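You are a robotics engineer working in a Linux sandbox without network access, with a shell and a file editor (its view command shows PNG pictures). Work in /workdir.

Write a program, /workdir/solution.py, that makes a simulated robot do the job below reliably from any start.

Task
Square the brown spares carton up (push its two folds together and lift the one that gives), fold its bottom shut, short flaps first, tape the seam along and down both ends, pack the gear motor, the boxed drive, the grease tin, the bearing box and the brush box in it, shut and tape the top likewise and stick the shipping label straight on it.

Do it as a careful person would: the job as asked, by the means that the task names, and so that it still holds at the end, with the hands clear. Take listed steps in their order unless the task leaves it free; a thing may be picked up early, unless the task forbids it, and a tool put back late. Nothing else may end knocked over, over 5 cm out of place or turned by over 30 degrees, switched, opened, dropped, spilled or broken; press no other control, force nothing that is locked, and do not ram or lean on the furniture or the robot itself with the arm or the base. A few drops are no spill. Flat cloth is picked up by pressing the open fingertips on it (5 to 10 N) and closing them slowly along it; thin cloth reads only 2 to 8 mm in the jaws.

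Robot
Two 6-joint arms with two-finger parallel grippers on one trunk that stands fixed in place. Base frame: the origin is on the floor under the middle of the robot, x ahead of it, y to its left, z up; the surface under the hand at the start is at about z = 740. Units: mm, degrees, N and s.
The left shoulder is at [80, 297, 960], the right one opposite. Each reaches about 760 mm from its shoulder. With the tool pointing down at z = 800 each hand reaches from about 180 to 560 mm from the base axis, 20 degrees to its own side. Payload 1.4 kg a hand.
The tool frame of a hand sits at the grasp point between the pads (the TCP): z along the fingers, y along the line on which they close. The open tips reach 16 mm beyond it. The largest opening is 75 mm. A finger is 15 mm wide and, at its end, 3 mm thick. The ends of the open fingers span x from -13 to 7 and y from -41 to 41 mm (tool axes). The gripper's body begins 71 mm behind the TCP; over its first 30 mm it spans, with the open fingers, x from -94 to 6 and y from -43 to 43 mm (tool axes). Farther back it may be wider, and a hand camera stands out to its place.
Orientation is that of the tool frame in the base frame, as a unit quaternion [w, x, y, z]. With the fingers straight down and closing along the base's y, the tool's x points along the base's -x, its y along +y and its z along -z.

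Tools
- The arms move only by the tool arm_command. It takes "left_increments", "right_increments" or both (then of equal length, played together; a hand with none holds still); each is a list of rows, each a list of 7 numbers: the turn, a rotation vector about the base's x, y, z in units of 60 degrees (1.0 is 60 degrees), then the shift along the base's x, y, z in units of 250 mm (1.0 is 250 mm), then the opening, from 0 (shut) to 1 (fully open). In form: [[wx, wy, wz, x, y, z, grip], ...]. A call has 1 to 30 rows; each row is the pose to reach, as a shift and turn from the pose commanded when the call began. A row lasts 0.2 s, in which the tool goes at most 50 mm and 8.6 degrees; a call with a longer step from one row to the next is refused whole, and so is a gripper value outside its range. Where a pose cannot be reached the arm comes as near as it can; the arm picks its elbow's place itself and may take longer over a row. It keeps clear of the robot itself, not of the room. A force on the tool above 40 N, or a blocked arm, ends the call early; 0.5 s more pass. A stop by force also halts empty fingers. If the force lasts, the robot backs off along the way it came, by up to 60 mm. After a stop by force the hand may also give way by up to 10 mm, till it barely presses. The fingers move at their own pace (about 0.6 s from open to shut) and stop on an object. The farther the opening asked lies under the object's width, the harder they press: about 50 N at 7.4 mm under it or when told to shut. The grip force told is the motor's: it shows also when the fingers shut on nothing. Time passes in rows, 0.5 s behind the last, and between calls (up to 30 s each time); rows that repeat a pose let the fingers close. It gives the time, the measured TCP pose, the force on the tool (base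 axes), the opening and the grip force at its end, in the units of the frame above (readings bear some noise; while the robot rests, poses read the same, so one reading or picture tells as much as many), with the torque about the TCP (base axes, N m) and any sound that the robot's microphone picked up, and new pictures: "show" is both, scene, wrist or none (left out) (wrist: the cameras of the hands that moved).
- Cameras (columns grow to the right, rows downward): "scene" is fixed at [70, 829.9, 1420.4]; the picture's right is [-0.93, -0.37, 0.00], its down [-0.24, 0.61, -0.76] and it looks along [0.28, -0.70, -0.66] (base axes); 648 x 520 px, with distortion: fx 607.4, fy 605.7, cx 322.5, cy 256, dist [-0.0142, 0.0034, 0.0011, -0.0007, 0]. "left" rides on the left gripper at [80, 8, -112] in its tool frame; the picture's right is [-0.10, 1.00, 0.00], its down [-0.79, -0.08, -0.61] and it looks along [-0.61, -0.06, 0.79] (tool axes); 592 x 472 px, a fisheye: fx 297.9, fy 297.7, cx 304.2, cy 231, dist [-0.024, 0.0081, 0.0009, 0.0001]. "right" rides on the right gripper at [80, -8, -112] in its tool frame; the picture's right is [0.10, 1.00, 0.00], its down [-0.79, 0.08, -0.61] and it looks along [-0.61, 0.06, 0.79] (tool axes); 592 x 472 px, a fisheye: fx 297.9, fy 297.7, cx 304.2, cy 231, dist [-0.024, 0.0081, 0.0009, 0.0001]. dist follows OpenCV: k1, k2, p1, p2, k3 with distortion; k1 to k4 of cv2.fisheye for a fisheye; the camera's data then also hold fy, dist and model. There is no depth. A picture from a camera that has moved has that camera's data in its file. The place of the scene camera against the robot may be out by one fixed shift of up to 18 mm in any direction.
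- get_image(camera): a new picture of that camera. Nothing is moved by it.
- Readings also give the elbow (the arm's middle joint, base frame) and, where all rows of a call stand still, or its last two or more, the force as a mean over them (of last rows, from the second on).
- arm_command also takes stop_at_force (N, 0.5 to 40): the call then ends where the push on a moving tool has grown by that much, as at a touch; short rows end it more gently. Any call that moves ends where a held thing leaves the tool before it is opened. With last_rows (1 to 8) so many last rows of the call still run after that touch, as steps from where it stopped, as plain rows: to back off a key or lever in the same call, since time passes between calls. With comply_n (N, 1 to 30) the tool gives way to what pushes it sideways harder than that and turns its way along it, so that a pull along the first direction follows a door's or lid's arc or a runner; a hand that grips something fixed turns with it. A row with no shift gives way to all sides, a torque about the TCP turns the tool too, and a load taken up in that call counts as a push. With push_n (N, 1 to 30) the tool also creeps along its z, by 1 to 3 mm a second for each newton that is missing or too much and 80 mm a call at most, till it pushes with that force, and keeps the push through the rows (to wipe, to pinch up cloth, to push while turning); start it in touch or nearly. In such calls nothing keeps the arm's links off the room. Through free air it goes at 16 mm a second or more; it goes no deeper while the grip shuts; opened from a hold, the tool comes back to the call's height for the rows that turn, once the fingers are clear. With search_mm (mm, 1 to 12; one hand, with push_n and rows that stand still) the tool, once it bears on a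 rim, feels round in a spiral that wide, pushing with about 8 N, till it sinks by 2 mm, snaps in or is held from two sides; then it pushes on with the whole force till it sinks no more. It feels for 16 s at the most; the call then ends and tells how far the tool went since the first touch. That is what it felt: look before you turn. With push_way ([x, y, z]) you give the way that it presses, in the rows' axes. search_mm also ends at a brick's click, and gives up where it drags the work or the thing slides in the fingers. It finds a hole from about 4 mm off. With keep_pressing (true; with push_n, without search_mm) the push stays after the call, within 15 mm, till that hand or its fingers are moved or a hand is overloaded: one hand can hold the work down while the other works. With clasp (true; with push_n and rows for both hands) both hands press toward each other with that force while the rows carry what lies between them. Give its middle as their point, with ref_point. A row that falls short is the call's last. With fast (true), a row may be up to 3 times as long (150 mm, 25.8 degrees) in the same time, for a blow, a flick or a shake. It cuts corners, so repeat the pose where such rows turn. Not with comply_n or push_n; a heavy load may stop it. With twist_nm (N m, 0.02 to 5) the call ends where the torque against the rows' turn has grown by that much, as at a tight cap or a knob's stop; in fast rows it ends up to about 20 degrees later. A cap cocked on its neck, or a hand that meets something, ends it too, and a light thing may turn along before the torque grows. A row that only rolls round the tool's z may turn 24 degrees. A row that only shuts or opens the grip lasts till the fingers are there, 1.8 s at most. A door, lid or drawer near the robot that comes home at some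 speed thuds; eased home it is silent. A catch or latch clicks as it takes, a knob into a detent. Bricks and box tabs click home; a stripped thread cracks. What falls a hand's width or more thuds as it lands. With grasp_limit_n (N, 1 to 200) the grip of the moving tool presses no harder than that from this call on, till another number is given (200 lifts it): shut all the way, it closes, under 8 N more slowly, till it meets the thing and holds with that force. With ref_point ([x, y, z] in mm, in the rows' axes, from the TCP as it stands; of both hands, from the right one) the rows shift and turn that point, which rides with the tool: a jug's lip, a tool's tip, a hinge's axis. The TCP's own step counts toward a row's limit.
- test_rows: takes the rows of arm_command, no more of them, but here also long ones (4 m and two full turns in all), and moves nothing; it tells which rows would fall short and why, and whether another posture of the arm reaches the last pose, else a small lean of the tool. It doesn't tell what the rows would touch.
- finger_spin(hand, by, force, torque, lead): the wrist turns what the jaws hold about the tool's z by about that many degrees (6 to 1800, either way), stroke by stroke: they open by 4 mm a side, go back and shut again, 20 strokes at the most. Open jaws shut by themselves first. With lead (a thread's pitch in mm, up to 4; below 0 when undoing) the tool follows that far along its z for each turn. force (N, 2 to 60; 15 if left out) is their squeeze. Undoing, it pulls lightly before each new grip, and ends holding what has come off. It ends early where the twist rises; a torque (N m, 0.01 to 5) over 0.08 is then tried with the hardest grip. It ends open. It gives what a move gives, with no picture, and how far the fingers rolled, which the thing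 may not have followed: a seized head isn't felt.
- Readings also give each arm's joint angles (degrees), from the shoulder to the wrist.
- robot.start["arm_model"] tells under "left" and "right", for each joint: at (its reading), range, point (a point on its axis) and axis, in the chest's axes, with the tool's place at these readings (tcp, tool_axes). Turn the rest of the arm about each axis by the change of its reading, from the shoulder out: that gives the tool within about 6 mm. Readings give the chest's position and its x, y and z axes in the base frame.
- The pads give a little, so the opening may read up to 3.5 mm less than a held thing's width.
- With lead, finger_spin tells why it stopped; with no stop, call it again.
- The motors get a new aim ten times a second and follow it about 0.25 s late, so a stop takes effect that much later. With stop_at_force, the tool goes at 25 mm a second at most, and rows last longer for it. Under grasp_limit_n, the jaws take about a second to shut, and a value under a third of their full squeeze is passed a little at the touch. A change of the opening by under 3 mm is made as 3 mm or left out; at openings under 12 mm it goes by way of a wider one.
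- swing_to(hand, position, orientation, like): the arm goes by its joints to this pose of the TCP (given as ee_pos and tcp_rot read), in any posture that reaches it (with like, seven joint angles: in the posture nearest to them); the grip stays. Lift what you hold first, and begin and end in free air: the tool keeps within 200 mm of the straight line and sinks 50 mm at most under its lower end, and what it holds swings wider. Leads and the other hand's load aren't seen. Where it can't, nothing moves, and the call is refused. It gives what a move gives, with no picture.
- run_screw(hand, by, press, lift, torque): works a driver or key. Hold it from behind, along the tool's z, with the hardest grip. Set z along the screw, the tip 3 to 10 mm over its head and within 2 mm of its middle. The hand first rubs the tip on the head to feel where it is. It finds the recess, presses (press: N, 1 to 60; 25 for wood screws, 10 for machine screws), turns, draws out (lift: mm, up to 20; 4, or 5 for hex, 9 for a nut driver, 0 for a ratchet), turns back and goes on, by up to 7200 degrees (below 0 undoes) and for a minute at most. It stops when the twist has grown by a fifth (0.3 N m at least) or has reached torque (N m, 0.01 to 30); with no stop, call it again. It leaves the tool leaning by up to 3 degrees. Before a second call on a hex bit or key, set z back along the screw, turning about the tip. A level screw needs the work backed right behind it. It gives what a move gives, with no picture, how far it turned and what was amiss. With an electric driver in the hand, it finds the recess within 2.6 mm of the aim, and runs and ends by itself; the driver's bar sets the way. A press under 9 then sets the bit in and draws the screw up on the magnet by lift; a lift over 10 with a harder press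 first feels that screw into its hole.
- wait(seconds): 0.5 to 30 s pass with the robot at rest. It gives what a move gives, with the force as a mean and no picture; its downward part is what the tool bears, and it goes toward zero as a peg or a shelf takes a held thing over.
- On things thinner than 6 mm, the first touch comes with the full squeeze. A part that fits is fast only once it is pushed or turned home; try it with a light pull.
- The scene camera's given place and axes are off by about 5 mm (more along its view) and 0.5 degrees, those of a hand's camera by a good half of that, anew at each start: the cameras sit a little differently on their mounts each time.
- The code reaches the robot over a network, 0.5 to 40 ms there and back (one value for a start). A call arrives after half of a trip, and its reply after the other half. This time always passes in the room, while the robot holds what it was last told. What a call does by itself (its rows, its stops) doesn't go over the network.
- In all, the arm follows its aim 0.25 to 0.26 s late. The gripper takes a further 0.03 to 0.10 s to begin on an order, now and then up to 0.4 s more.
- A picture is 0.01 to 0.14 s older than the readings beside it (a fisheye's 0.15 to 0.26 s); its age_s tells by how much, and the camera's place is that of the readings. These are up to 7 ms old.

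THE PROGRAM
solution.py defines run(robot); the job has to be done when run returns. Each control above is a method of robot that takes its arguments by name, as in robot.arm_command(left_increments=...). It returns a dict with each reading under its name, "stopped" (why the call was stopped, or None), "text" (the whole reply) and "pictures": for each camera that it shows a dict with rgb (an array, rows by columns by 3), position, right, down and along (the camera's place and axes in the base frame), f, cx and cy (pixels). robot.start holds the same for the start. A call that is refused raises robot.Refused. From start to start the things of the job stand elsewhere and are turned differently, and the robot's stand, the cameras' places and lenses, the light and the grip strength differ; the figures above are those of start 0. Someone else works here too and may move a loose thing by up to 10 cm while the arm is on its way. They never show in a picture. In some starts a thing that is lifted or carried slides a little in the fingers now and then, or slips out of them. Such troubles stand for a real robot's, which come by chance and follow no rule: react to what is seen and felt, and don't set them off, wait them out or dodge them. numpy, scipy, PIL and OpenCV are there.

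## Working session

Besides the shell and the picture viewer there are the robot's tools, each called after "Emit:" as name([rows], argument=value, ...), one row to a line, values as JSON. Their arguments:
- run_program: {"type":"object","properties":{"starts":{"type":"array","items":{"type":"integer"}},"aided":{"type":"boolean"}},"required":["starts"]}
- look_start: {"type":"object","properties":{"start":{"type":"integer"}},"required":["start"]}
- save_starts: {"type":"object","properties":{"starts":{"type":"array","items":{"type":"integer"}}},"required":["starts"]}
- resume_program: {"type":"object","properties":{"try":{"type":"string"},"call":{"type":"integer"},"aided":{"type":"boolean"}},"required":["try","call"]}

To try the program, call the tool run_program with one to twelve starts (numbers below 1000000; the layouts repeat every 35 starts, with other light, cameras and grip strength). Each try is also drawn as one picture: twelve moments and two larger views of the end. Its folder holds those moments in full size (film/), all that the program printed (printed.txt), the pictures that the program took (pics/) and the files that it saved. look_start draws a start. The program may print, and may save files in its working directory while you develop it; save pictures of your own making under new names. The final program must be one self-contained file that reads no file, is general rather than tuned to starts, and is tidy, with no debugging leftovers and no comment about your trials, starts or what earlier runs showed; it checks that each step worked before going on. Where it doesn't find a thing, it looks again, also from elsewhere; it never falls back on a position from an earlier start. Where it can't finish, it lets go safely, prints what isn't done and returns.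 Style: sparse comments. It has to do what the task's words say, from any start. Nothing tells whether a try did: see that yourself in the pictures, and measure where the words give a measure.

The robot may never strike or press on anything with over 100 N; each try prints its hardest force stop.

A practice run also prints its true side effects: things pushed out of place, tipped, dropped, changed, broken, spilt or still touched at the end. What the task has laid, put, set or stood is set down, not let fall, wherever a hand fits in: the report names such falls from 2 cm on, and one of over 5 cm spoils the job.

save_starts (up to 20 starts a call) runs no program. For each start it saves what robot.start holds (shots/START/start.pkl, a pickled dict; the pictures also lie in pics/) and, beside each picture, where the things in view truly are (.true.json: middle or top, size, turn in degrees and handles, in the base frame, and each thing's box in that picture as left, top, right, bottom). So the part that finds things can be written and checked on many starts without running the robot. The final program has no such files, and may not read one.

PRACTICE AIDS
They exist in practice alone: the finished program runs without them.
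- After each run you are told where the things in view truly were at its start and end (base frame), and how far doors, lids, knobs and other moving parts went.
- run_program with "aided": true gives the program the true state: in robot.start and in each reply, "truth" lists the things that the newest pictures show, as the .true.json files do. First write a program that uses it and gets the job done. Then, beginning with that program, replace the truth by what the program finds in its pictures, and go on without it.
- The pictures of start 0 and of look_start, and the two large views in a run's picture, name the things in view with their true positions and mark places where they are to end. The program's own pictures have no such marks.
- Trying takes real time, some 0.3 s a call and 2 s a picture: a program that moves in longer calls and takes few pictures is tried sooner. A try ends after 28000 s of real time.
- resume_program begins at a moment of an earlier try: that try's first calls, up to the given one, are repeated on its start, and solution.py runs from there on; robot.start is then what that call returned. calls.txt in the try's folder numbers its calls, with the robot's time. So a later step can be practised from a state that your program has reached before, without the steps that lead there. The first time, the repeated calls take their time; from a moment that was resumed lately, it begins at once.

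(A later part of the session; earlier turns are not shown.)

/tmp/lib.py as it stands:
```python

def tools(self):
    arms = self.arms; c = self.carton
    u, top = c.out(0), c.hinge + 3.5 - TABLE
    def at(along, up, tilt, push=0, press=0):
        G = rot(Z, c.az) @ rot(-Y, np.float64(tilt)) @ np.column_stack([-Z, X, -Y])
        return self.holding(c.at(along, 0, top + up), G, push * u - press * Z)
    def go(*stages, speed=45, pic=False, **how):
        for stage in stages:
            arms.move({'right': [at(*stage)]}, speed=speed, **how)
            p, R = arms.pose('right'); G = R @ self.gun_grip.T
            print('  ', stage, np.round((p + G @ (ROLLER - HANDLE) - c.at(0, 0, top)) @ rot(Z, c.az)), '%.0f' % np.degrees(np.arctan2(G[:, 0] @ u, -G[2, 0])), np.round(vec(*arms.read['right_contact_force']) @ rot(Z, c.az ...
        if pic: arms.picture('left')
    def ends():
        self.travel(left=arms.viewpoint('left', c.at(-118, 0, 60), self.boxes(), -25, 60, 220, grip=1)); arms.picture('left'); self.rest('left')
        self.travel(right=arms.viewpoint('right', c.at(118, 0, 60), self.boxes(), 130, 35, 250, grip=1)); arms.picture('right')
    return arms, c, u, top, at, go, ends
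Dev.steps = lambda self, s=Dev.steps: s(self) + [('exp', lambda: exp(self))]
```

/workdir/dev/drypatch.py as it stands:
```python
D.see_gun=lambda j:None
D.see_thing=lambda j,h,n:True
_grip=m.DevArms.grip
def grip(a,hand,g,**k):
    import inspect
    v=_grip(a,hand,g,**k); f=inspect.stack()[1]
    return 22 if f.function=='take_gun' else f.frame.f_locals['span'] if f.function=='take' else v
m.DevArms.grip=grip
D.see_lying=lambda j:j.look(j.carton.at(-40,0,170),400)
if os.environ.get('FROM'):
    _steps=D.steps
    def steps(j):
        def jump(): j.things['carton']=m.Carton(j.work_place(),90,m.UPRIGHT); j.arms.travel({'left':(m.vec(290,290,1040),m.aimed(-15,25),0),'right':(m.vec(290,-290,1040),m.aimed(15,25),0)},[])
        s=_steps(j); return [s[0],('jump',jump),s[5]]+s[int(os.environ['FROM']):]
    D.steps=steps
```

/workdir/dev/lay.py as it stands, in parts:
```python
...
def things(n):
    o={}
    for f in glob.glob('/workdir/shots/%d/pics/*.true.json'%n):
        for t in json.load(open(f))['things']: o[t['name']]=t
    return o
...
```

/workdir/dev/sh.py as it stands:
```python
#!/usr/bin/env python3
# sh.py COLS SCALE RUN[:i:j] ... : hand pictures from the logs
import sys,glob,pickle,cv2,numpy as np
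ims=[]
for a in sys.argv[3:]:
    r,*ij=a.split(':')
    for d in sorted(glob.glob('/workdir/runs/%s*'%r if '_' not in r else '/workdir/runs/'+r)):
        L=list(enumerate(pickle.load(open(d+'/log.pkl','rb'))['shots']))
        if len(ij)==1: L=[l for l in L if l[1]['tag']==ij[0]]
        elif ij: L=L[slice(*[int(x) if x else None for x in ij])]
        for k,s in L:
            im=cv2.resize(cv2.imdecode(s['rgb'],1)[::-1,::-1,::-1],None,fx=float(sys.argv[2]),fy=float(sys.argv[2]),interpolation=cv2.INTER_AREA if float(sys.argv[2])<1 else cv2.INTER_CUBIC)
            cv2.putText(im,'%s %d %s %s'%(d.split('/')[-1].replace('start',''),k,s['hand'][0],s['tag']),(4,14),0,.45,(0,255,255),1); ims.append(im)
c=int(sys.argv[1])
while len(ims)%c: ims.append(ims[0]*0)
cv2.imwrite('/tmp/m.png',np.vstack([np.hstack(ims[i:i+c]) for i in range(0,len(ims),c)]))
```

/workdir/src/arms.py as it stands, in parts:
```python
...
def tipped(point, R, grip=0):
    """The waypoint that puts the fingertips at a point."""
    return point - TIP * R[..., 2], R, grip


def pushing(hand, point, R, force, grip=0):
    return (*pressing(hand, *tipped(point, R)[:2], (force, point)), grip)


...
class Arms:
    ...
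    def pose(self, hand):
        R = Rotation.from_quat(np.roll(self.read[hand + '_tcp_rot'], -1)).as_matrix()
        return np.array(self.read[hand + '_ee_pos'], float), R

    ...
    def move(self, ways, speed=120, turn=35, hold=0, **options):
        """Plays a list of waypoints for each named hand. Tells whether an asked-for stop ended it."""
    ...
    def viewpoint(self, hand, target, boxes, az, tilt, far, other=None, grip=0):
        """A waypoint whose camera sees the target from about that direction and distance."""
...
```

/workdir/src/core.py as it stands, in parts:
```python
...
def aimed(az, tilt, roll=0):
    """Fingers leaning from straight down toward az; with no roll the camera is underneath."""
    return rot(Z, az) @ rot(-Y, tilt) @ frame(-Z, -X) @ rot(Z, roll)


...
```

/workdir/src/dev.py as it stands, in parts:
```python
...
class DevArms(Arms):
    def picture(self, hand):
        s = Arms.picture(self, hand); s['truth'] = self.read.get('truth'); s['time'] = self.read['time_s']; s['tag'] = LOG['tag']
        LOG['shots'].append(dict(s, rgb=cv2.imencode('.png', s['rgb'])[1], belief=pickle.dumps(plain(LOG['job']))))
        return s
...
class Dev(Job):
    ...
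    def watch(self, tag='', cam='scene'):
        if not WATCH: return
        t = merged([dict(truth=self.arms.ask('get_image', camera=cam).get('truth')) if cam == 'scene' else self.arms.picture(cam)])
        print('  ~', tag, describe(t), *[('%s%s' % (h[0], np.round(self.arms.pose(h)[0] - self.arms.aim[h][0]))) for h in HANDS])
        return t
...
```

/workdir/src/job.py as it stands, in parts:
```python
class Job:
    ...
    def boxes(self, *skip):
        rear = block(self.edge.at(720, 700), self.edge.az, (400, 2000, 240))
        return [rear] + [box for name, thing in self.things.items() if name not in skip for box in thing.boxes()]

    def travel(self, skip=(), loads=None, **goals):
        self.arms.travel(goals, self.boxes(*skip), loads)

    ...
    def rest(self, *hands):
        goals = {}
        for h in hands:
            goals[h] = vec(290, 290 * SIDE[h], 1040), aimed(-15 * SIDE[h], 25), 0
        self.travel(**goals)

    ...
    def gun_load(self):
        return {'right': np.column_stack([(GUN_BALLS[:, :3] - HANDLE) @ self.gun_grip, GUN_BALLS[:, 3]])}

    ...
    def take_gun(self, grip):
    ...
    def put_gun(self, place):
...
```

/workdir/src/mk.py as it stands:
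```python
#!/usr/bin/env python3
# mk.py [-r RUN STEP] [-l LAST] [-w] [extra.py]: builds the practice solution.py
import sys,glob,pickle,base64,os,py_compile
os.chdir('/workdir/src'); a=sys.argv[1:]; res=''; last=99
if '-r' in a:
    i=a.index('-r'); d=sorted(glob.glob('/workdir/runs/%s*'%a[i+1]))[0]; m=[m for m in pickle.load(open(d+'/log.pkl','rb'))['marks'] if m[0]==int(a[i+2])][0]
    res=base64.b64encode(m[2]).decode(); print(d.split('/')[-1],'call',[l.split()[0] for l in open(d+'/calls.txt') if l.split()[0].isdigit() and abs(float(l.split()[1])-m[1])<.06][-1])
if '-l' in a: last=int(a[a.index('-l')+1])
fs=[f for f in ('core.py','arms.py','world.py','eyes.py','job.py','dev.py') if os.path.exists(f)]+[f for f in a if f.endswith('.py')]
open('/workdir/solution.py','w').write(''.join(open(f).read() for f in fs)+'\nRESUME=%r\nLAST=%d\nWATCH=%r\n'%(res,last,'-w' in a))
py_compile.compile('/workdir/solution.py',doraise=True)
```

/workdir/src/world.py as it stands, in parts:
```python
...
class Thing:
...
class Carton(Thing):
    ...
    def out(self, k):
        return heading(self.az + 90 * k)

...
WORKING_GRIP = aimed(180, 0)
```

View /tmp/m.png

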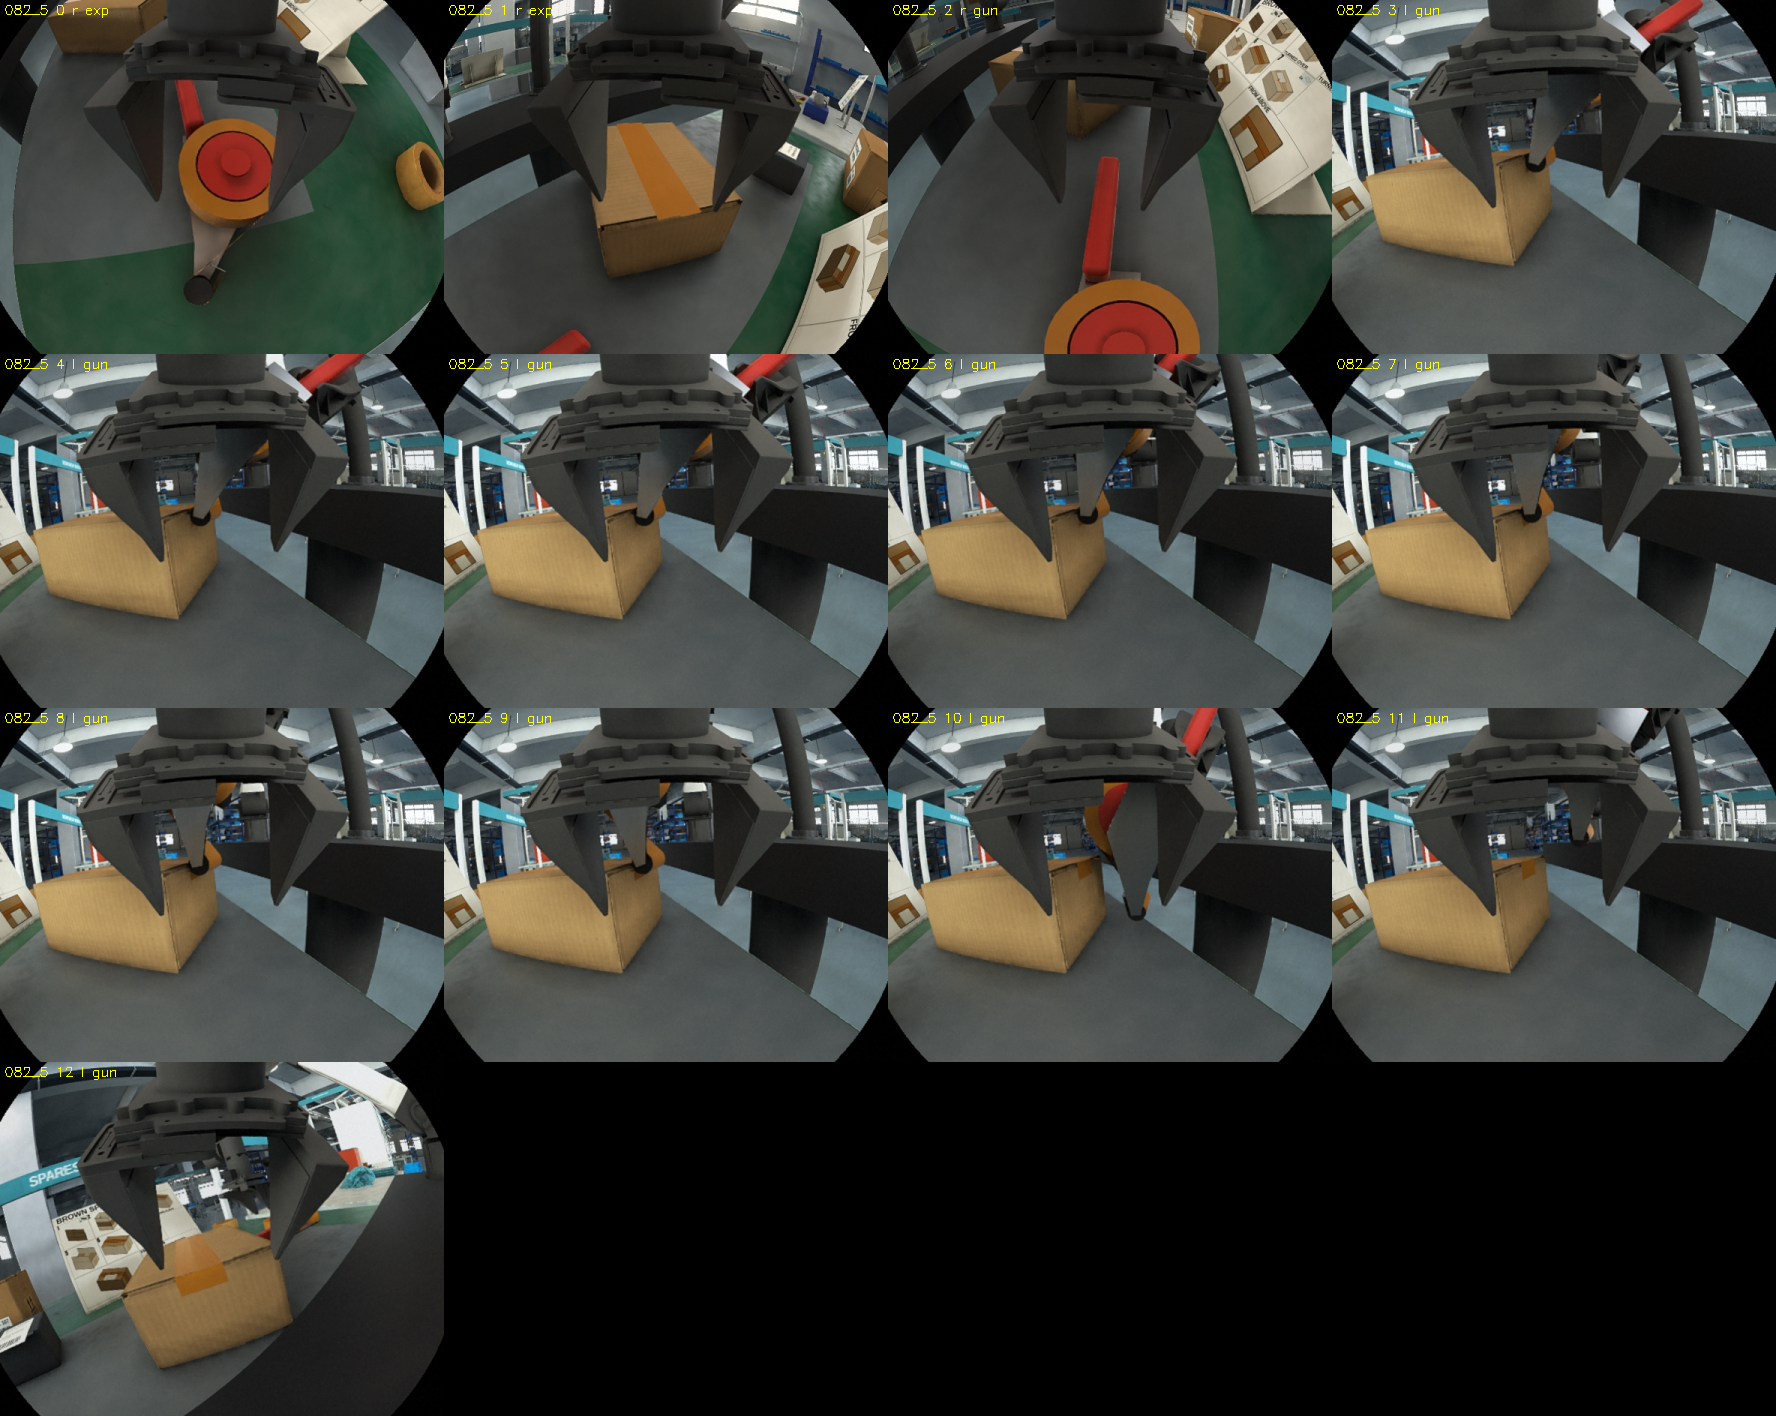

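```bash
cd /workdir/src; cat > /tmp/x.py <<'E'

def exp(self):
    arms, c, u, top, at, go, ends = tools(self)
    self.rest('left')
    place = self.take_gun(WORKING_GRIP)
    R, pin = aimed(c.az, 12), c.at(-80, 0, top)
    self.travel(left=tipped(pin + 30 * Z, R, 1), right=at(150, 45, -10), loads=self.gun_load())
    arms.move({'left': [tipped(pin, R, 1), pushing('left', pin, R, -16 * Z, 1)]}, speed=40)
    self.watch('start')
    go((155, 0, -30), (155, -45, -40), speed=80)
    go((134, -45, -40), (134, -45, -40, -4), speed=30, hold=2)
    self.watch('wall')
    go((134, -20, -40, -4), (134, 0, -35, -3), pic=True)
    self.watch('up')
    go((136, 25, -25), pic=True)
    go((105, 22, -5), (95, 12.5, 0, 0, 6), (30, 12.5, 10, 0, 6), pic=True)
    self.watch('half')
    held, R = arms.pose('left'); lean, pin = aimed(c.az - 45, 45), c.at(20, 50, top)
    arms.move({'left': [(held + 25 * Z, R, 1), (held + 35 * Z + 150 * c.out(1), R, 0), tipped(c.at(40, 150, top + 40), lean)]})
    go((-40, 12.5, 35, 0, 5), (-90, 12.5, 46, 0, 5))
    arms.move({'left': [tipped(pin + 20 * Z, lean), tipped(pin, lean), pushing('left', pin, lean, -13 * Z)]}, speed=70)
    go((-112, 15, 46, 0, 3), (-150, 18, 46), (-160, -15, 46), pic=True)
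    go((-150, -50, 46), (-140, -62, 46), pic=True)
    go((-131, -62, 46, 3), (-131, -62, 32, 3), pic=True)
    go((-131, -62, 20, 4), pic=True)
    self.watch('cut')
    go((-165, -60, 30), (-175, 0, 40), (-160, 40, 40), speed=60)
    arms.move({'left': [tipped(pin + 20 * Z, lean), tipped(pin + 80 * Z + 100 * c.out(1), lean)]})
    self.put_gun(place)
    ends()
E
./mk.py -w -r 080 24 /tmp/lib.py /tmp/x.py; cat ../dev/dry.py | head -60
```

```text
080_start5 call 369
# dry run with an ideal robot; the carton is where the program believes it. dry.py START...
import sys,pickle,json,glob,time,os,numpy as np,importlib.util
from scipy.spatial.transform import Rotation as Rot
sp=importlib.util.spec_from_file_location('sol','/workdir/solution.py'); m=importlib.util.module_from_spec(sp); sp.loader.exec_module(m)
def truth(n):
    o={}
    for f in glob.glob('/workdir/shots/%d/pics/*.true.json'%n):
        for t in json.load(open(f))['things']: o[t['name']]=t
    f='/workdir/data/survey%d.pkl'%n
    if os.path.exists(f):
        for s in pickle.load(open(f,'rb')):
            for t in s['truth']: o[t['name']]=t
    return list(o.values())
class R:
    Refused=RuntimeError
    def __init__(s,n):
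        s.start=pickle.load(open('/workdir/shots/%d/start.pkl'%n,'rb')); s.s=dict(s.start); s.s.update(text='',stopped=None,truth=truth(n)); s.low={}
        s.s['pictures']={k:dict(rgb=np.zeros((4,4,3),'u1')) for k in ('scene','left','right')}
    def arm_command(s,**k):
        for h in('left','right'):
            r=k.get(h+'_increments')
            if r:
                A=np.vstack([np.zeros(7),r]); assert len(r)<=30
                assert np.linalg.norm(np.diff(A[:,3:6],axis=0),axis=1).max()*250<=50
                q=s.s[h+'_tcp_rot']; Q=Rot.from_rotvec(np.radians(60)*A[:,:3])*Rot.from_quat([*q[1:],q[0]]); P=np.array(s.s[h+'_ee_pos'])+250*A[:,3:6]
                assert np.degrees((Q[1:]*Q[:-1].inv()).magnitude()).max()<=8.6
                J,room=m.joints_for(h,P,Q.as_matrix()); i=room.argmin(); key=(m.LOG['tag'],h)
                if room[i]<2 and room[i]<s.low.get(key,(99,))[0]: s.low[key]=(round(room[i]),P[i].round(),J[i].round())
                Q=Q[-1].as_quat(); s.s[h+'_tcp_rot']=[Q[3],*Q[:3]]; s.s[h+'_ee_pos']=list(P[-1]); s.s[h+'_opening']=max(75*r[-1][6],getattr(s,'held',2.7)); n=len(A)
        s.s['time_s']+=n*.2+.3
        return dict(s.s)
    def get_image(s,camera): return dict(s.s)
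    def wait(s,seconds): s.s['time_s']+=seconds; return dict(s.s)
D=m.Dev
D.see_tube=lambda j:j.look(j.carton.at(-30,0,110)); D.see_carton=lambda j:j.look(j.carton.at(0,0,j.carton.hinge-740)); m.WATCH=False; m.RESUME=''
if os.path.exists('/workdir/dev/drypatch.py'): exec(open('/workdir/dev/drypatch.py').read())
os.chdir('/tmp')
for n in map(int,sys.argv[1:]):
    print('== start',n); t=time.time(); r=R(n); m.LOG.update(shots=[],marks=[]); m.run(r)
    for k,v in r.low.items(): print('  !! REACH',k,*v)
    print('  sim %.0f s, cpu %.0f s'%(r.s['time_s'],time.time()-t))
```

Emit:
resume_program(try="080_start5", call=370, aided=true)

```text
start 5: the program ran to its end; ended at 756 s after 24 calls; force stops 0; side effects: so carton back top is still touched; so carton front top is still touched; so gun is still touched; picture: runs/084_start5/film.png
truly, at the start (base frame, mm): brown spares carton middle [385.0, 80.0, 742.0], turned -90.0 degrees; gear motor middle [311.0, -405.0, 760.0], turned -94.0 degrees; brown spares carton inside top [340.0, 80.0, 823.0], turned -90.0 degrees; boxed drive middle [587.0, 87.0, 756.0], turned -173.0 degrees; grease tin middle [374.0, -472.0, 760.0], turned 178.0 degrees; bearing box middle [252.0, 440.0, 754.0], turned -60.0 degrees; brush box middle [502.0, 400.0, 751.0], turned -91.0 degrees; shipping label middle [505.0, 295.0, 815.0], turned -90.0 degrees; label feeder middle [531.0, 295.0, 777.0], turned -90.0 degrees; brown spares carton left wall middle [385.0, 115.0, 748.0], turned to 2.0 degrees (shut 90.0, open 0.0); red tape gun middle [409.0, -296.0, 769.0], turned 10.0 degrees; brown spares carton left bottom flap middle [298.0, 115.0, 748.0], turned to 0.0 degrees (shut 90.0, open 0.0); brown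 spares carton left top flap middle [472.0, 115.0, 748.0], turned to 0.0 degrees (shut 90.0, open 0.0); brown spares carton front bottom flap middle [294.0, 80.0, 742.0], turned to 0.0 degrees (shut 90.0, open 0.0); brown spares carton front top flap middle [476.0, 80.0, 742.0], turned to 0.0 degrees (shut 90.0, open 0.0); brown spares carton right bottom flap middle [298.0, -115.0, 745.0], turned to -0.0 degrees (shut 90.0, open 0.0)
truly, at the end (base frame, mm): brown spares carton middle [426.0, 52.0, 792.0], turned -29.0 degrees; shipping label middle [505.0, 295.0, 815.0], turned -90.0 degrees; brown spares carton left top flap middle [319.0, 18.0, 839.0], turned to 90.0 degrees (shut 90.0, open 0.0); brown spares carton left wall middle [283.0, 38.0, 792.0], turned to 90.6 degrees (shut 90.0, open 0.0); red tape gun middle [443.0, -60.0, 1004.0], turned -42.0 degrees; brown spares carton back top flap middle [364.0, -54.0, 843.0], turned to 90.3 degrees (shut 90.0, open 0.0); brown spares carton front top flap middle [406.0, 17.0, 843.0], turned to 90.3 degrees (shut 90.0, open 0.0); brown spares carton back wall middle [344.0, -90.0, 792.0], turned to 89.4 degrees (shut 90.0, open 0.0); brown spares carton right top flap middle [452.0, -56.0, 839.0], turned to 90.0 degrees (shut 90.0, open 0.0); label feeder middle [531.0, 295.0, 777.0], turned -90.0 degrees; leaflet middle [779.0, -50.0, 873.0], turned -90.0 degrees
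truly, parts that move: brown spares carton left wall turns from 90 (shut) to 0 (open) degrees: 2 at the start, 2 to 90.6 on the way, 90.6 at the end; brown spares carton left bottom flap turns from 90 (shut) to 0 (open) degrees: 0 at the start, 0 to 0 on the way, 0 at the end; brown spares carton left top flap turns from 90 (shut) to 0 (open) degrees: 0 at the start, 0 to 90 on the way, 90 at the end; brown spares carton front bottom flap turns from 90 (shut) to 0 (open) degrees: 0 at the start, 0 to 0 on the way, 0 at the end; brown spares carton front top flap turns from 90 (shut) to 0 (open) degrees: 0 at the start, 0 to 90.3 on the way, 90.3 at the end; brown spares carton right bottom flap turns from 90 (shut) to 0 (open) degrees: -0 at the start, -0 to -0 on the way, -0 at the end; brown spares carton back top flap turns from 90 (shut) to 0 (open) degrees: 90.3 at the start, 90.3 to 90.3 on the way, 90.3 at the end; brown spares carton back wall turns from 90 (shut) to 0 (open) degrees: 89.4 at the start, 89.4 to 89.4 on the way, 89.4 at the end
[24] exp t=720
  gun [ 515. -376.] -89.0 guess [ 517. -379.] -89
solution.py:1175: RuntimeWarning: invalid value encountered in arccos
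  return 'c%s az%.0f tip%.0f lean%.0f w%s %s' % (np.round(c), wrap(azimuth(A[:, 2]) + 45, 180) + 45, np.degrees(np.arccos(-A[2, 1])), np.degrees(np.arcsin(A[2, 2])), w, fl)
  ~ start c[385. -19. 792.] az-29 tipnan lean-0 w[90.6] bt=90 ft=90 lt=90 rt=90 l[ 19. -22.  36.] r[  3.   1. -32.]
   (155, 0, -30) [154.   1.  -2.] -30 [-4. -1. -5.]
   (155, -45, -40) [155.   1. -45.] -40 [-4. -2. -4.]
   (134, -45, -40) [135.   0. -51.] -40 [ 2.  1. -5.]
   (134, -45, -40, -4) [132.  -0. -49.] -41 [ 4. -0. -4.]
  ~ wall c[385. -19. 792.] az-29 tipnan lean-0 w[90.6] bt=90 ft=90 lt=90 rt=90 l[ 19. -22.  36.] r[ 16. -15. -15.]
   (134, -20, -40, -4) [132.   0. -27.] -41 [ 4. -0. -4.]
   (134, 0, -35, -3) [132.  -1.  -3.] -36 [ 5.  1. -4.]
  ~ up c[385. -19. 792.] az-29 tipnan lean-0 w[90.6] bt=90 ft=90 lt=90 rt=90 l[ 19. -22.  36.] r[ 13. -14. -20.]
   (136, 25, -25) [137.  -0.  20.] -26 [-1. -0. -5.]
   (105, 22, -5) [104.   0.  20.] -6 [ 1.  0. -5.]
   (95, 12.5, 0, 0, 6) [95.  0. 15.] -1 [1. 0. 3.]
   >> 756 right hand out of reach, approached as far as the arm can: r 12: the arm would meet the other arm; short by 9.0 mm and 1.0 degrees)
FAILED the right hand fell short ['<lambda>:1287', 'exp:1303', 'go:1279']
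```

```bash
cd /workdir; python3 dev/sh.py 2 1.3 084:1:3; ls runs/084*/pics
```

```text
427_right.json
427_right.png
430_right.json
430_right.png
437_scene.json
437_scene.png
442_scene.json
442_scene.png
445_left.json
445_left.png
446_scene.json
446_scene.png
448_left.json
448_left.png
```

View /tmp/m.png

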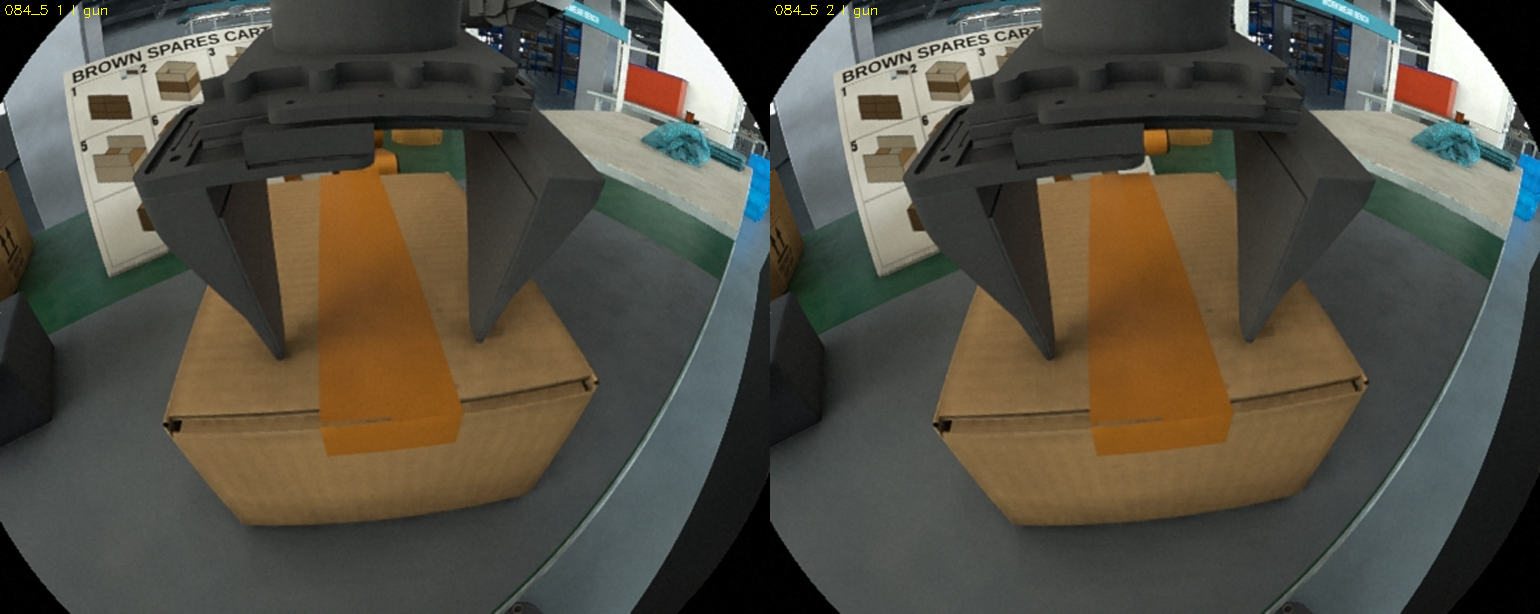

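```bash
cd /workdir; python3 - <<'E'
import cv2,numpy as np,glob
a=[cv2.imread(f)[::-1,::-1][85:160,220:350] for f in sorted(glob.glob('runs/084*/pics/*left.png'))]
f=sorted(glob.glob('runs/084*/film/*'))
print(f)
b=[cv2.imread(x) for x in f[-4:]]
print(b[0].shape)
cv2.imwrite('/tmp/m.png',np.vstack([np.hstack([cv2.resize(x,(720,415),interpolation=cv2.INTER_CUBIC) for x in a]),np.hstack([cv2.resize(x[100:300,200:400],(360,360),interpolation=cv2.INTER_CUBIC) for x in b])]))
E
```

```text
['runs/084_start5/film/00_720s.png', 'runs/084_start5/film/01_720s.png', 'runs/084_start5/film/02_737s.png', 'runs/084_start5/film/03_737s.png', 'runs/084_start5/film/04_737s.png', 'runs/084_start5/film/05_744s.png', 'runs/084_start5/film/06_744s.png', 'runs/084_start5/film/07_747s.png', 'runs/084_start5/film/08_747s.png', 'runs/084_start5/film/09_747s.png', 'runs/084_start5/film/10_756s.png', 'runs/084_start5/film/11_756s.png']
(400, 640, 3)
```

View /tmp/m.png

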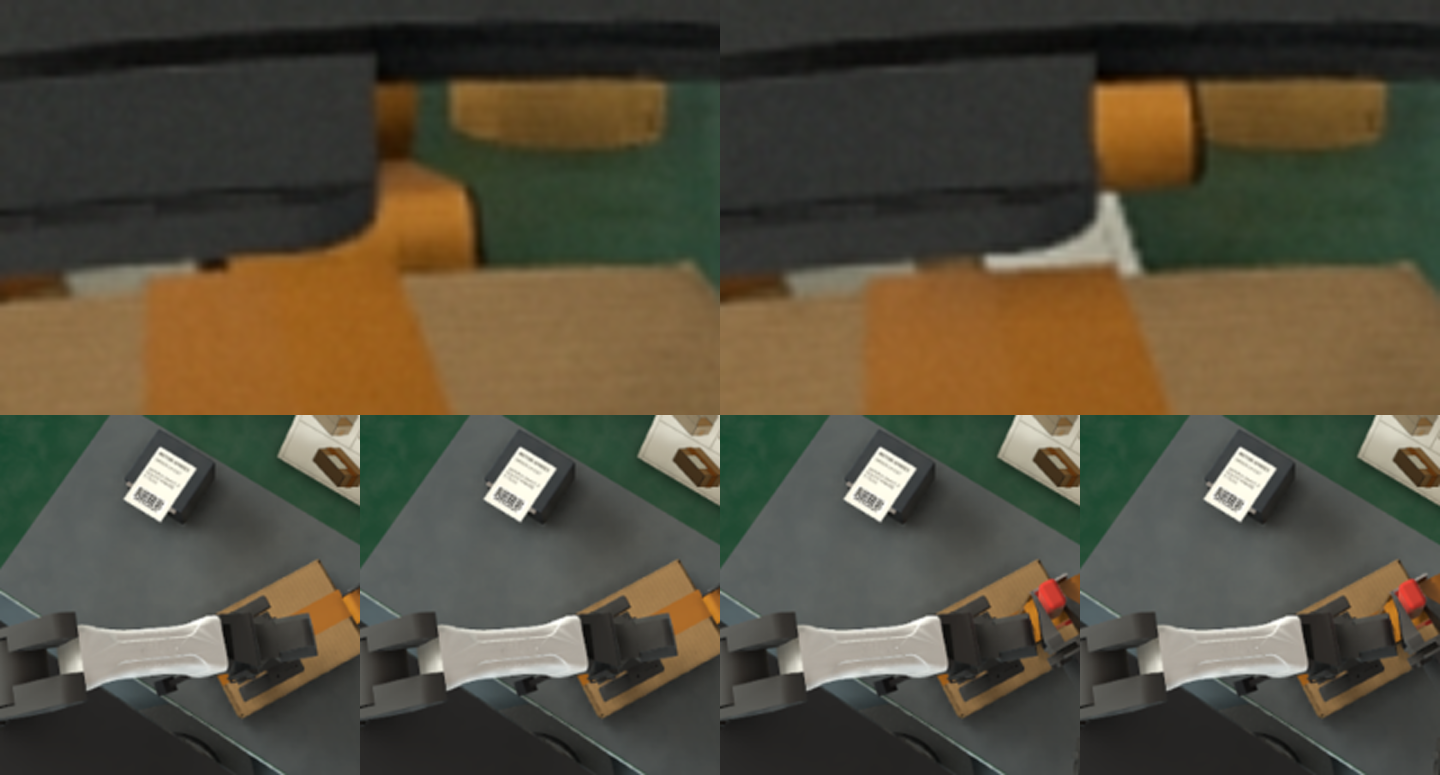

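```bash
cd /workdir/src; sed -i 's/np.degrees(np.arccos(-A\[2, 1\]))/np.degrees(np.arccos(np.clip(-A[2, 1], -1, 1)))/' dev.py; cat > /tmp/x.py <<'E'

def exp(self):
    arms, c, u, top, at, go, ends = tools(self)
    self.rest('left')
    place = self.take_gun(WORKING_GRIP)
    R, pin = aimed(c.az, 12), c.at(-80, 0, top)
    self.travel(left=tipped(pin + 30 * Z, R, 1), right=at(150, 45, -10), loads=self.gun_load())
    arms.move({'left': [tipped(pin, R, 1), pushing('left', pin, R, -24 * Z, 1)]}, speed=40)
    for tilt in (10, -15, -40):
        arms.move({'right': [at(155, 0, tilt), at(155, -45, tilt)]}, speed=80)
        go((134, -45, tilt, -9), speed=30, hold=8)
        self.watch('wall')
        arms.move({'right': [at(145, -45, tilt), at(150, 0, tilt), at(140, 22, tilt)]}, speed=60)
        arms.picture('left')
E
./mk.py -w -r 080 24 /tmp/lib.py /tmp/x.py
```

```text
080_start5 call 369
```

Emit:
resume_program(try="080_start5", call=370, aided=true)

```text
start 5: the program ran to its end; ended at 770 s after 24 calls; force stops 0; side effects: so carton back top is still touched; so carton front top is still touched; so gun is still touched; picture: runs/085_start5/film.png
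truly, at the start (base frame, mm): brown spares carton middle [385.0, 80.0, 742.0], turned -90.0 degrees; gear motor middle [311.0, -405.0, 760.0], turned -94.0 degrees; brown spares carton inside top [340.0, 80.0, 823.0], turned -90.0 degrees; boxed drive middle [587.0, 87.0, 756.0], turned -173.0 degrees; grease tin middle [374.0, -472.0, 760.0], turned 178.0 degrees; bearing box middle [252.0, 440.0, 754.0], turned -60.0 degrees; brush box middle [502.0, 400.0, 751.0], turned -91.0 degrees; shipping label middle [505.0, 295.0, 815.0], turned -90.0 degrees; label feeder middle [531.0, 295.0, 777.0], turned -90.0 degrees; brown spares carton left wall middle [385.0, 115.0, 748.0], turned to 2.0 degrees (shut 90.0, open 0.0); red tape gun middle [409.0, -296.0, 769.0], turned 10.0 degrees; brown spares carton left bottom flap middle [298.0, 115.0, 748.0], turned to 0.0 degrees (shut 90.0, open 0.0); brown spares carton left top flap middle [472.0, 115.0, 748.0], turned to 0.0 degrees (shut 90.0, open 0.0); brown spares carton front bottom flap middle [294.0, 80.0, 742.0], turned to 0.0 degrees (shut 90.0, open 0.0); brown spares carton front top flap middle [476.0, 80.0, 742.0], turned to 0.0 degrees (shut 90.0, open 0.0); brown spares carton right bottom flap middle [298.0, -115.0, 745.0], turned to -0.0 degrees (shut 90.0, open 0.0)
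truly, at the end (base frame, mm): brown spares carton middle [426.0, 52.0, 792.0], turned -29.0 degrees; shipping label middle [505.0, 295.0, 815.0], turned -90.0 degrees; brown spares carton left top flap middle [319.0, 18.0, 839.0], turned to 90.0 degrees (shut 90.0, open 0.0); brown spares carton left wall middle [283.0, 38.0, 792.0], turned to 90.6 degrees (shut 90.0, open 0.0); red tape gun middle [617.0, -160.0, 933.0], turned 156.0 degrees; brown spares carton back top flap middle [364.0, -54.0, 843.0], turned to 90.3 degrees (shut 90.0, open 0.0); brown spares carton front top flap middle [406.0, 17.0, 843.0], turned to 90.3 degrees (shut 90.0, open 0.0); brown spares carton back wall middle [344.0, -90.0, 792.0], turned to 89.4 degrees (shut 90.0, open 0.0); brown spares carton right top flap middle [452.0, -56.0, 839.0], turned to 90.0 degrees (shut 90.0, open 0.0); brown spares carton right wall middle [487.0, -76.0, 792.0], turned to 90.6 degrees (shut 90.0, open 0.0); leaflet middle [779.0, -50.0, 873.0], turned -90.0 degrees; label feeder middle [531.0, 295.0, 777.0], turned -90.0 degrees; parcel tape roll middle [860.0, -480.0, 764.0], turned -70.0 degrees
truly, parts that move: brown spares carton left wall turns from 90 (shut) to 0 (open) degrees: 2 at the start, 2 to 90.6 on the way, 90.6 at the end; brown spares carton left bottom flap turns from 90 (shut) to 0 (open) degrees: 0 at the start, 0 to 0 on the way, 0 at the end; brown spares carton left top flap turns from 90 (shut) to 0 (open) degrees: 0 at the start, 0 to 90 on the way, 90 at the end; brown spares carton front bottom flap turns from 90 (shut) to 0 (open) degrees: 0 at the start, 0 to 0 on the way, 0 at the end; brown spares carton front top flap turns from 90 (shut) to 0 (open) degrees: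 0 at the start, 0 to 90.3 on the way, 90.3 at the end; brown spares carton right bottom flap turns from 90 (shut) to 0 (open) degrees: -0 at the start, -0 to -0 on the way, -0 at the end; brown spares carton back top flap turns from 90 (shut) to 0 (open) degrees: 90.3 at the start, 90.3 to 90.3 on the way, 90.3 at the end; brown spares carton back wall turns from 90 (shut) to 0 (open) degrees: 89.4 at the start, 89.4 to 89.4 on the way, 89.4 at the end
[24] exp t=720
  gun [ 515. -376.] -89.0 guess [ 517. -379.] -89
   (134, -45, 10, -9) [126.  -1. -49.] 8 [ 9. -1. -4.]
  ~ wall c[385. -19. 792.] az-29 tip180 lean-0 w[90.6] bt=90 ft=90 lt=90 rt=90 l[ 27. -33.  50.] r[ 48. -30.  12.]
   (134, -45, -15, -9) [128.  -2. -45.] -17 [ 8. -0. -3.]
  ~ wall c[385. -19. 792.] az-29 tip180 lean-0 w[90.6] bt=90 ft=90 lt=90 rt=90 l[ 27. -33.  50.] r[ 47. -32.  10.]
   (134, -45, -40, -9) [128.  -4. -45.] -41 [10.  1. -4.]
  ~ wall c[385. -19. 792.] az-29 tip180 lean-0 w[90.6] bt=90 ft=90 lt=90 rt=90 l[ 27. -33.  50.] r[ 38. -32.   1.]
```

```bash
cd /workdir; python3 - <<'E'
import cv2,numpy as np,glob
a=[cv2.imread(f)[::-1,::-1][85:160,220:350] for f in sorted(glob.glob('runs/085*/pics/*left.png'))]
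cv2.imwrite('/tmp/m.png',np.hstack([cv2.resize(x,(520,300),interpolation=cv2.INTER_CUBIC) for x in a]))
E
```

```text
(no output)
```

View /tmp/m.png

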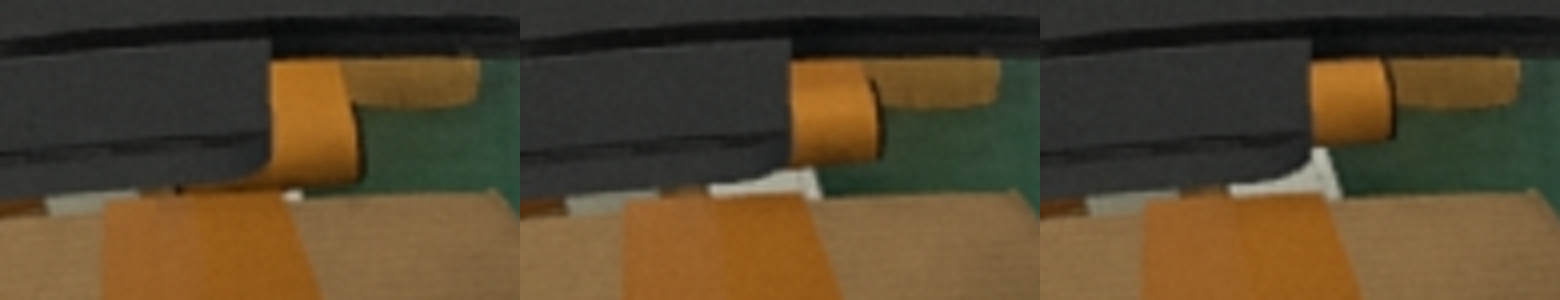

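View /workdir/runs/085_start5/film.png

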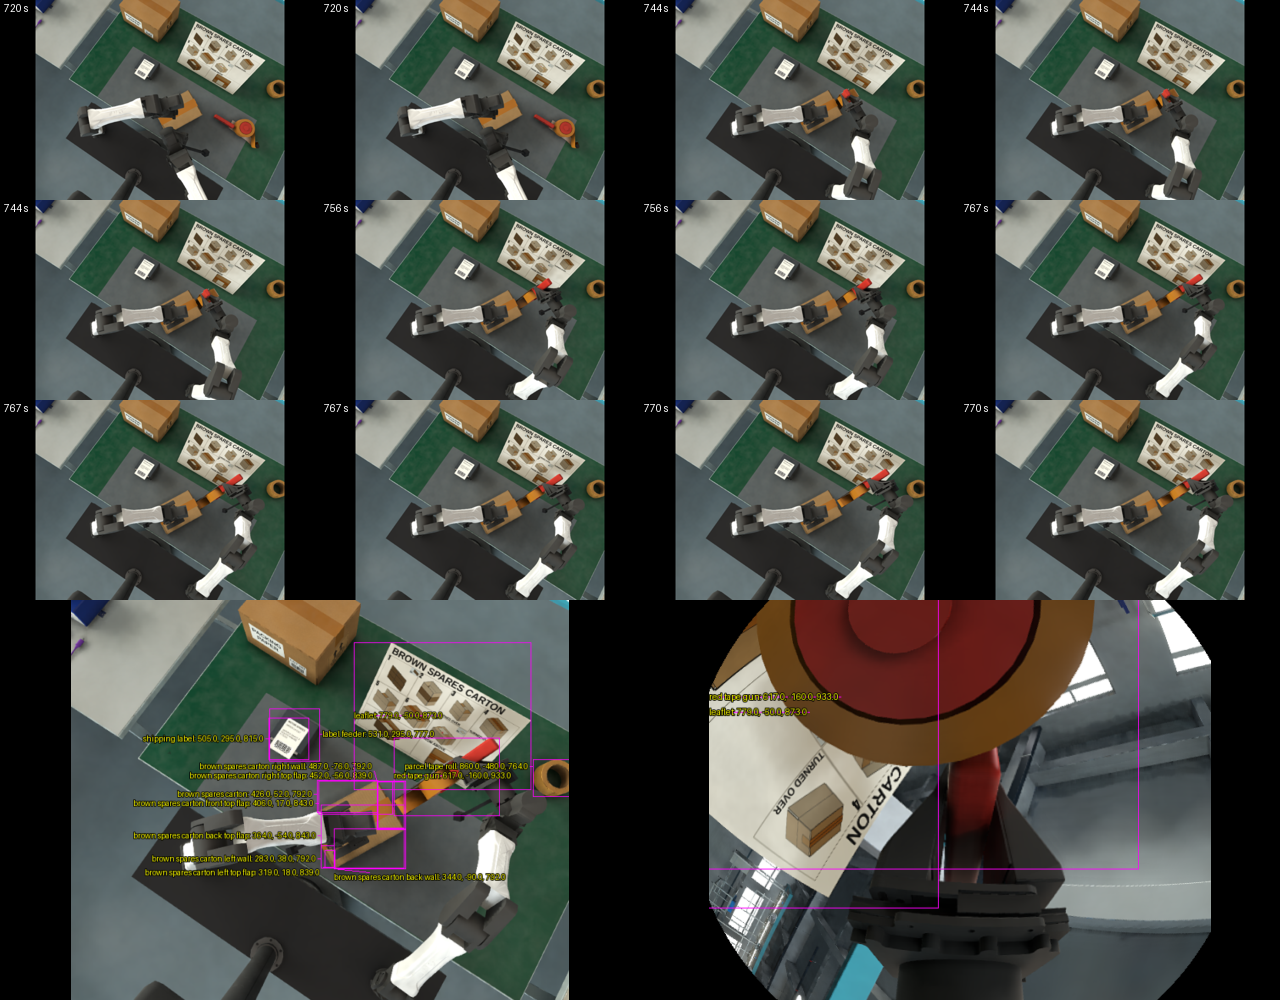

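```bash
cd /workdir/src; cat > /tmp/x.py <<'E'

def exp(self):
    arms, c, u, top, at, go, ends = tools(self)
    self.rest('left')
    place = self.take_gun(WORKING_GRIP)
    R, pin = aimed(c.az, 20), c.at(-80, 0, top)
    self.travel(left=tipped(pin + 30 * Z, R, 1), right=at(150, 45, -10), loads=self.gun_load())
    arms.move({'left': [tipped(pin, R, 1), pushing('left', pin, R, -24 * Z, 1)]}, speed=40)
    arms.move({'right': [at(155, 0, -20), at(155, -55, -20)]}, speed=80)
    go((134, -55, -20, -8), speed=30, hold=3)
    go((134, -25, -20, -8), (134, -5, -20, -7), speed=30)
    go((134, 0, -20, -2), (134, 22, -20), speed=30)
    held, R = arms.pose('left')
    arms.move({'left': [(held + 25 * Z, R, 1)]})
    self.things['gun'] = Thing('tube', c.at(200, -100), 0)
    self.travel(left=arms.viewpoint('left', c.at(118, 0, 110), self.boxes(), -70, 65, 260, grip=1)); arms.picture('left')
    del self.things['gun']
    go((105, 22, -5), pic=True)
    go((95, 12.5, 0, 0, 6), (30, 12.5, 10, 0, 6), pic=True)
    self.travel(left=arms.viewpoint('left', c.at(-118, 0, 90), self.boxes(), -90, 70, 260, grip=1))
    go((-40, 12.5, 35, 0, 5), (-90, 12.5, 46, 0, 5))
    go((-112, 15, 46, 0, 3), (-150, 18, 46), (-160, -15, 46), pic=True)
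    go((-150, -50, 46), (-140, -62, 46), pic=True)
    go((-131, -62, 46, 2), (-131, -62, 32, 2), pic=True)
    go((-131, -62, 20, 2), pic=True)
    self.watch('cut')
    go((-165, -60, 30), pic=True)
    go((-175, 0, 40), (-160, 40, 40), speed=60)
    self.put_gun(place)
    ends()
E
./mk.py -w -r 080 24 /tmp/lib.py /tmp/x.py
```

```text
080_start5 call 369
```

Emit:
resume_program(try="080_start5", call=370, aided=true)

```text
start 5: the program ran to its end; ended at 806 s after 53 calls; force stops 0; side effects: none; picture: runs/086_start5/film.png
truly, at the start (base frame, mm): brown spares carton middle [385.0, 80.0, 742.0], turned -90.0 degrees; gear motor middle [311.0, -405.0, 760.0], turned -94.0 degrees; brown spares carton inside top [340.0, 80.0, 823.0], turned -90.0 degrees; boxed drive middle [587.0, 87.0, 756.0], turned -173.0 degrees; grease tin middle [374.0, -472.0, 760.0], turned 178.0 degrees; bearing box middle [252.0, 440.0, 754.0], turned -60.0 degrees; brush box middle [502.0, 400.0, 751.0], turned -91.0 degrees; shipping label middle [505.0, 295.0, 815.0], turned -90.0 degrees; label feeder middle [531.0, 295.0, 777.0], turned -90.0 degrees; brown spares carton left wall middle [385.0, 115.0, 748.0], turned to 2.0 degrees (shut 90.0, open 0.0); red tape gun middle [409.0, -296.0, 769.0], turned 10.0 degrees; brown spares carton left bottom flap middle [298.0, 115.0, 748.0], turned to 0.0 degrees (shut 90.0, open 0.0); brown spares carton left top flap middle [472.0, 115.0, 748.0], turned to 0.0 degrees (shut 90.0, open 0.0); brown spares carton front bottom flap middle [294.0, 80.0, 742.0], turned to 0.0 degrees (shut 90.0, open 0.0); brown spares carton front top flap middle [476.0, 80.0, 742.0], turned to 0.0 degrees (shut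 90.0, open 0.0); brown spares carton right bottom flap middle [298.0, -115.0, 745.0], turned to -0.0 degrees (shut 90.0, open 0.0)
truly, at the end (base frame, mm): brown spares carton middle [437.0, 46.0, 792.0], turned -28.0 degrees; shipping label middle [505.0, 295.0, 815.0], turned -90.0 degrees; brown spares carton right top flap middle [465.0, -61.0, 839.0], turned to 90.0 degrees (shut 90.0, open 0.0); brown spares carton right wall middle [500.0, -81.0, 792.0], turned to 90.6 degrees (shut 90.0, open 0.0); brown spares carton back top flap middle [377.0, -61.0, 843.0], turned to 90.3 degrees (shut 90.0, open 0.0); brown spares carton front top flap middle [418.0, 10.0, 843.0], turned to 90.3 degrees (shut 90.0, open 0.0); brown spares carton back wall middle [358.0, -97.0, 792.0], turned to 89.4 degrees (shut 90.0, open 0.0); brown spares carton left top flap middle [330.0, 10.0, 839.0], turned to 90.0 degrees (shut 90.0, open 0.0); brown spares carton left wall middle [295.0, 30.0, 792.0], turned to 90.6 degrees (shut 90.0, open 0.0); leaflet middle [779.0, -50.0, 873.0], turned -90.0 degrees; red tape gun middle [511.0, -374.0, 769.0], turned -92.0 degrees; label feeder middle [531.0, 295.0, 777.0], turned -90.0 degrees
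truly, parts that move: brown spares carton left wall turns from 90 (shut) to 0 (open) degrees: 2 at the start, 2 to 90.6 on the way, 90.6 at the end; brown spares carton left bottom flap turns from 90 (shut) to 0 (open) degrees: 0 at the start, 0 to 0 on the way, 0 at the end; brown spares carton left top flap turns from 90 (shut) to 0 (open) degrees: 0 at the start, 0 to 90 on the way, 90 at the end; brown spares carton front bottom flap turns from 90 (shut) to 0 (open) degrees: 0 at the start, 0 to 0 on the way, 0 at the end; brown spares carton front top flap turns from 90 (shut) to 0 (open) degrees: 0 at the start, 0 to 90.3 on the way, 90.3 at the end; brown spares carton right bottom flap turns from 90 (shut) to 0 (open) degrees: -0 at the start, -0 to -0 on the way, -0 at the end; brown spares carton back top flap turns from 90 (shut) to 0 (open) degrees: 90.3 at the start, 90.3 to 90.3 on the way, 90.3 at the end; brown spares carton back wall turns from 90 (shut) to 0 (open) degrees: 89.4 at the start, 89.4 to 89.4 on the way, 89.4 at the end
[24] exp t=720
  gun [ 515. -376.] -89.0 guess [ 517. -379.] -89
   (134, -55, -20, -8) [129.  -2. -55.] -22 [ 9.  1. -4.]
   (134, -25, -20, -8) [128.  -2. -33.] -22 [ 6. -0. -6.]
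   (134, -5, -20, -7) [128.  -3. -12.] -22 [ 3. -2. -4.]
   (134, 0, -20, -2) [134.  -1.  -6.] -21 [ 2. -1. -5.]
   (134, 22, -20) [133.  -2.  15.] -21 [ 2.  1. -4.]
   (105, 22, -5) [104.  -1.  19.] -6 [ 3.  0. -4.]
   (95, 12.5, 0, 0, 6) [95.  1. 14.] -0 [1. 0. 4.]
   (30, 12.5, 10, 0, 6) [52. -0. 18.] 10 [ 4. -1.  3.]
   (-40, 12.5, 35, 0, 5) [-36.   6.  21.] 35 [ 1. -1.  4.]
   (-90, 12.5, 46, 0, 5) [-85.   3.  21.] 46 [2. 0. 2.]
   (-112, 15, 46, 0, 3) [-106.    3.   22.] 47 [ 1. -1.  1.]
   (-150, 18, 46) [-147.   -1.   17.] 47 [ 2. -2. -4.]
   (-160, -15, 46) [-159.    1.  -16.] 46 [ 0.  0. -4.]
   (-150, -50, 46) [-151.    1.  -50.] 46 [-1. -0. -4.]
   (-140, -62, 46) [-142.    0.  -63.] 46 [-1.  1. -5.]
   (-131, -62, 46, 2) [-129.   -2.  -63.] 46 [-2.  1. -4.]
   (-131, -62, 32, 2) [-134.   10.  -54.] 32 [-4.  0. -3.]
   (-131, -62, 20, 2) [-135.   16.  -45.] 20 [-4. -1.  0.]
  ~ cut c[398. -25. 792.] az-29 tip180 lean-0 w[90.6] bt=90 ft=90 lt=90 rt=90 l[-0.  1. -1.] r[-13.   7. -15.]
   (-165, -60, 30) [-168.   -2.  -63.] 29 [ 2. -1. -4.]
   (-175, 0, 40) [-176.   -0.   -4.] 40 [-1.  1. -4.]
   (-160, 40, 40) [-164.   -3.   35.] 40 [ 1. -2. -4.]
```

```bash
cd /workdir; python3 dev/sh.py 4 .8 086:1:
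```

```text
(no output)
```

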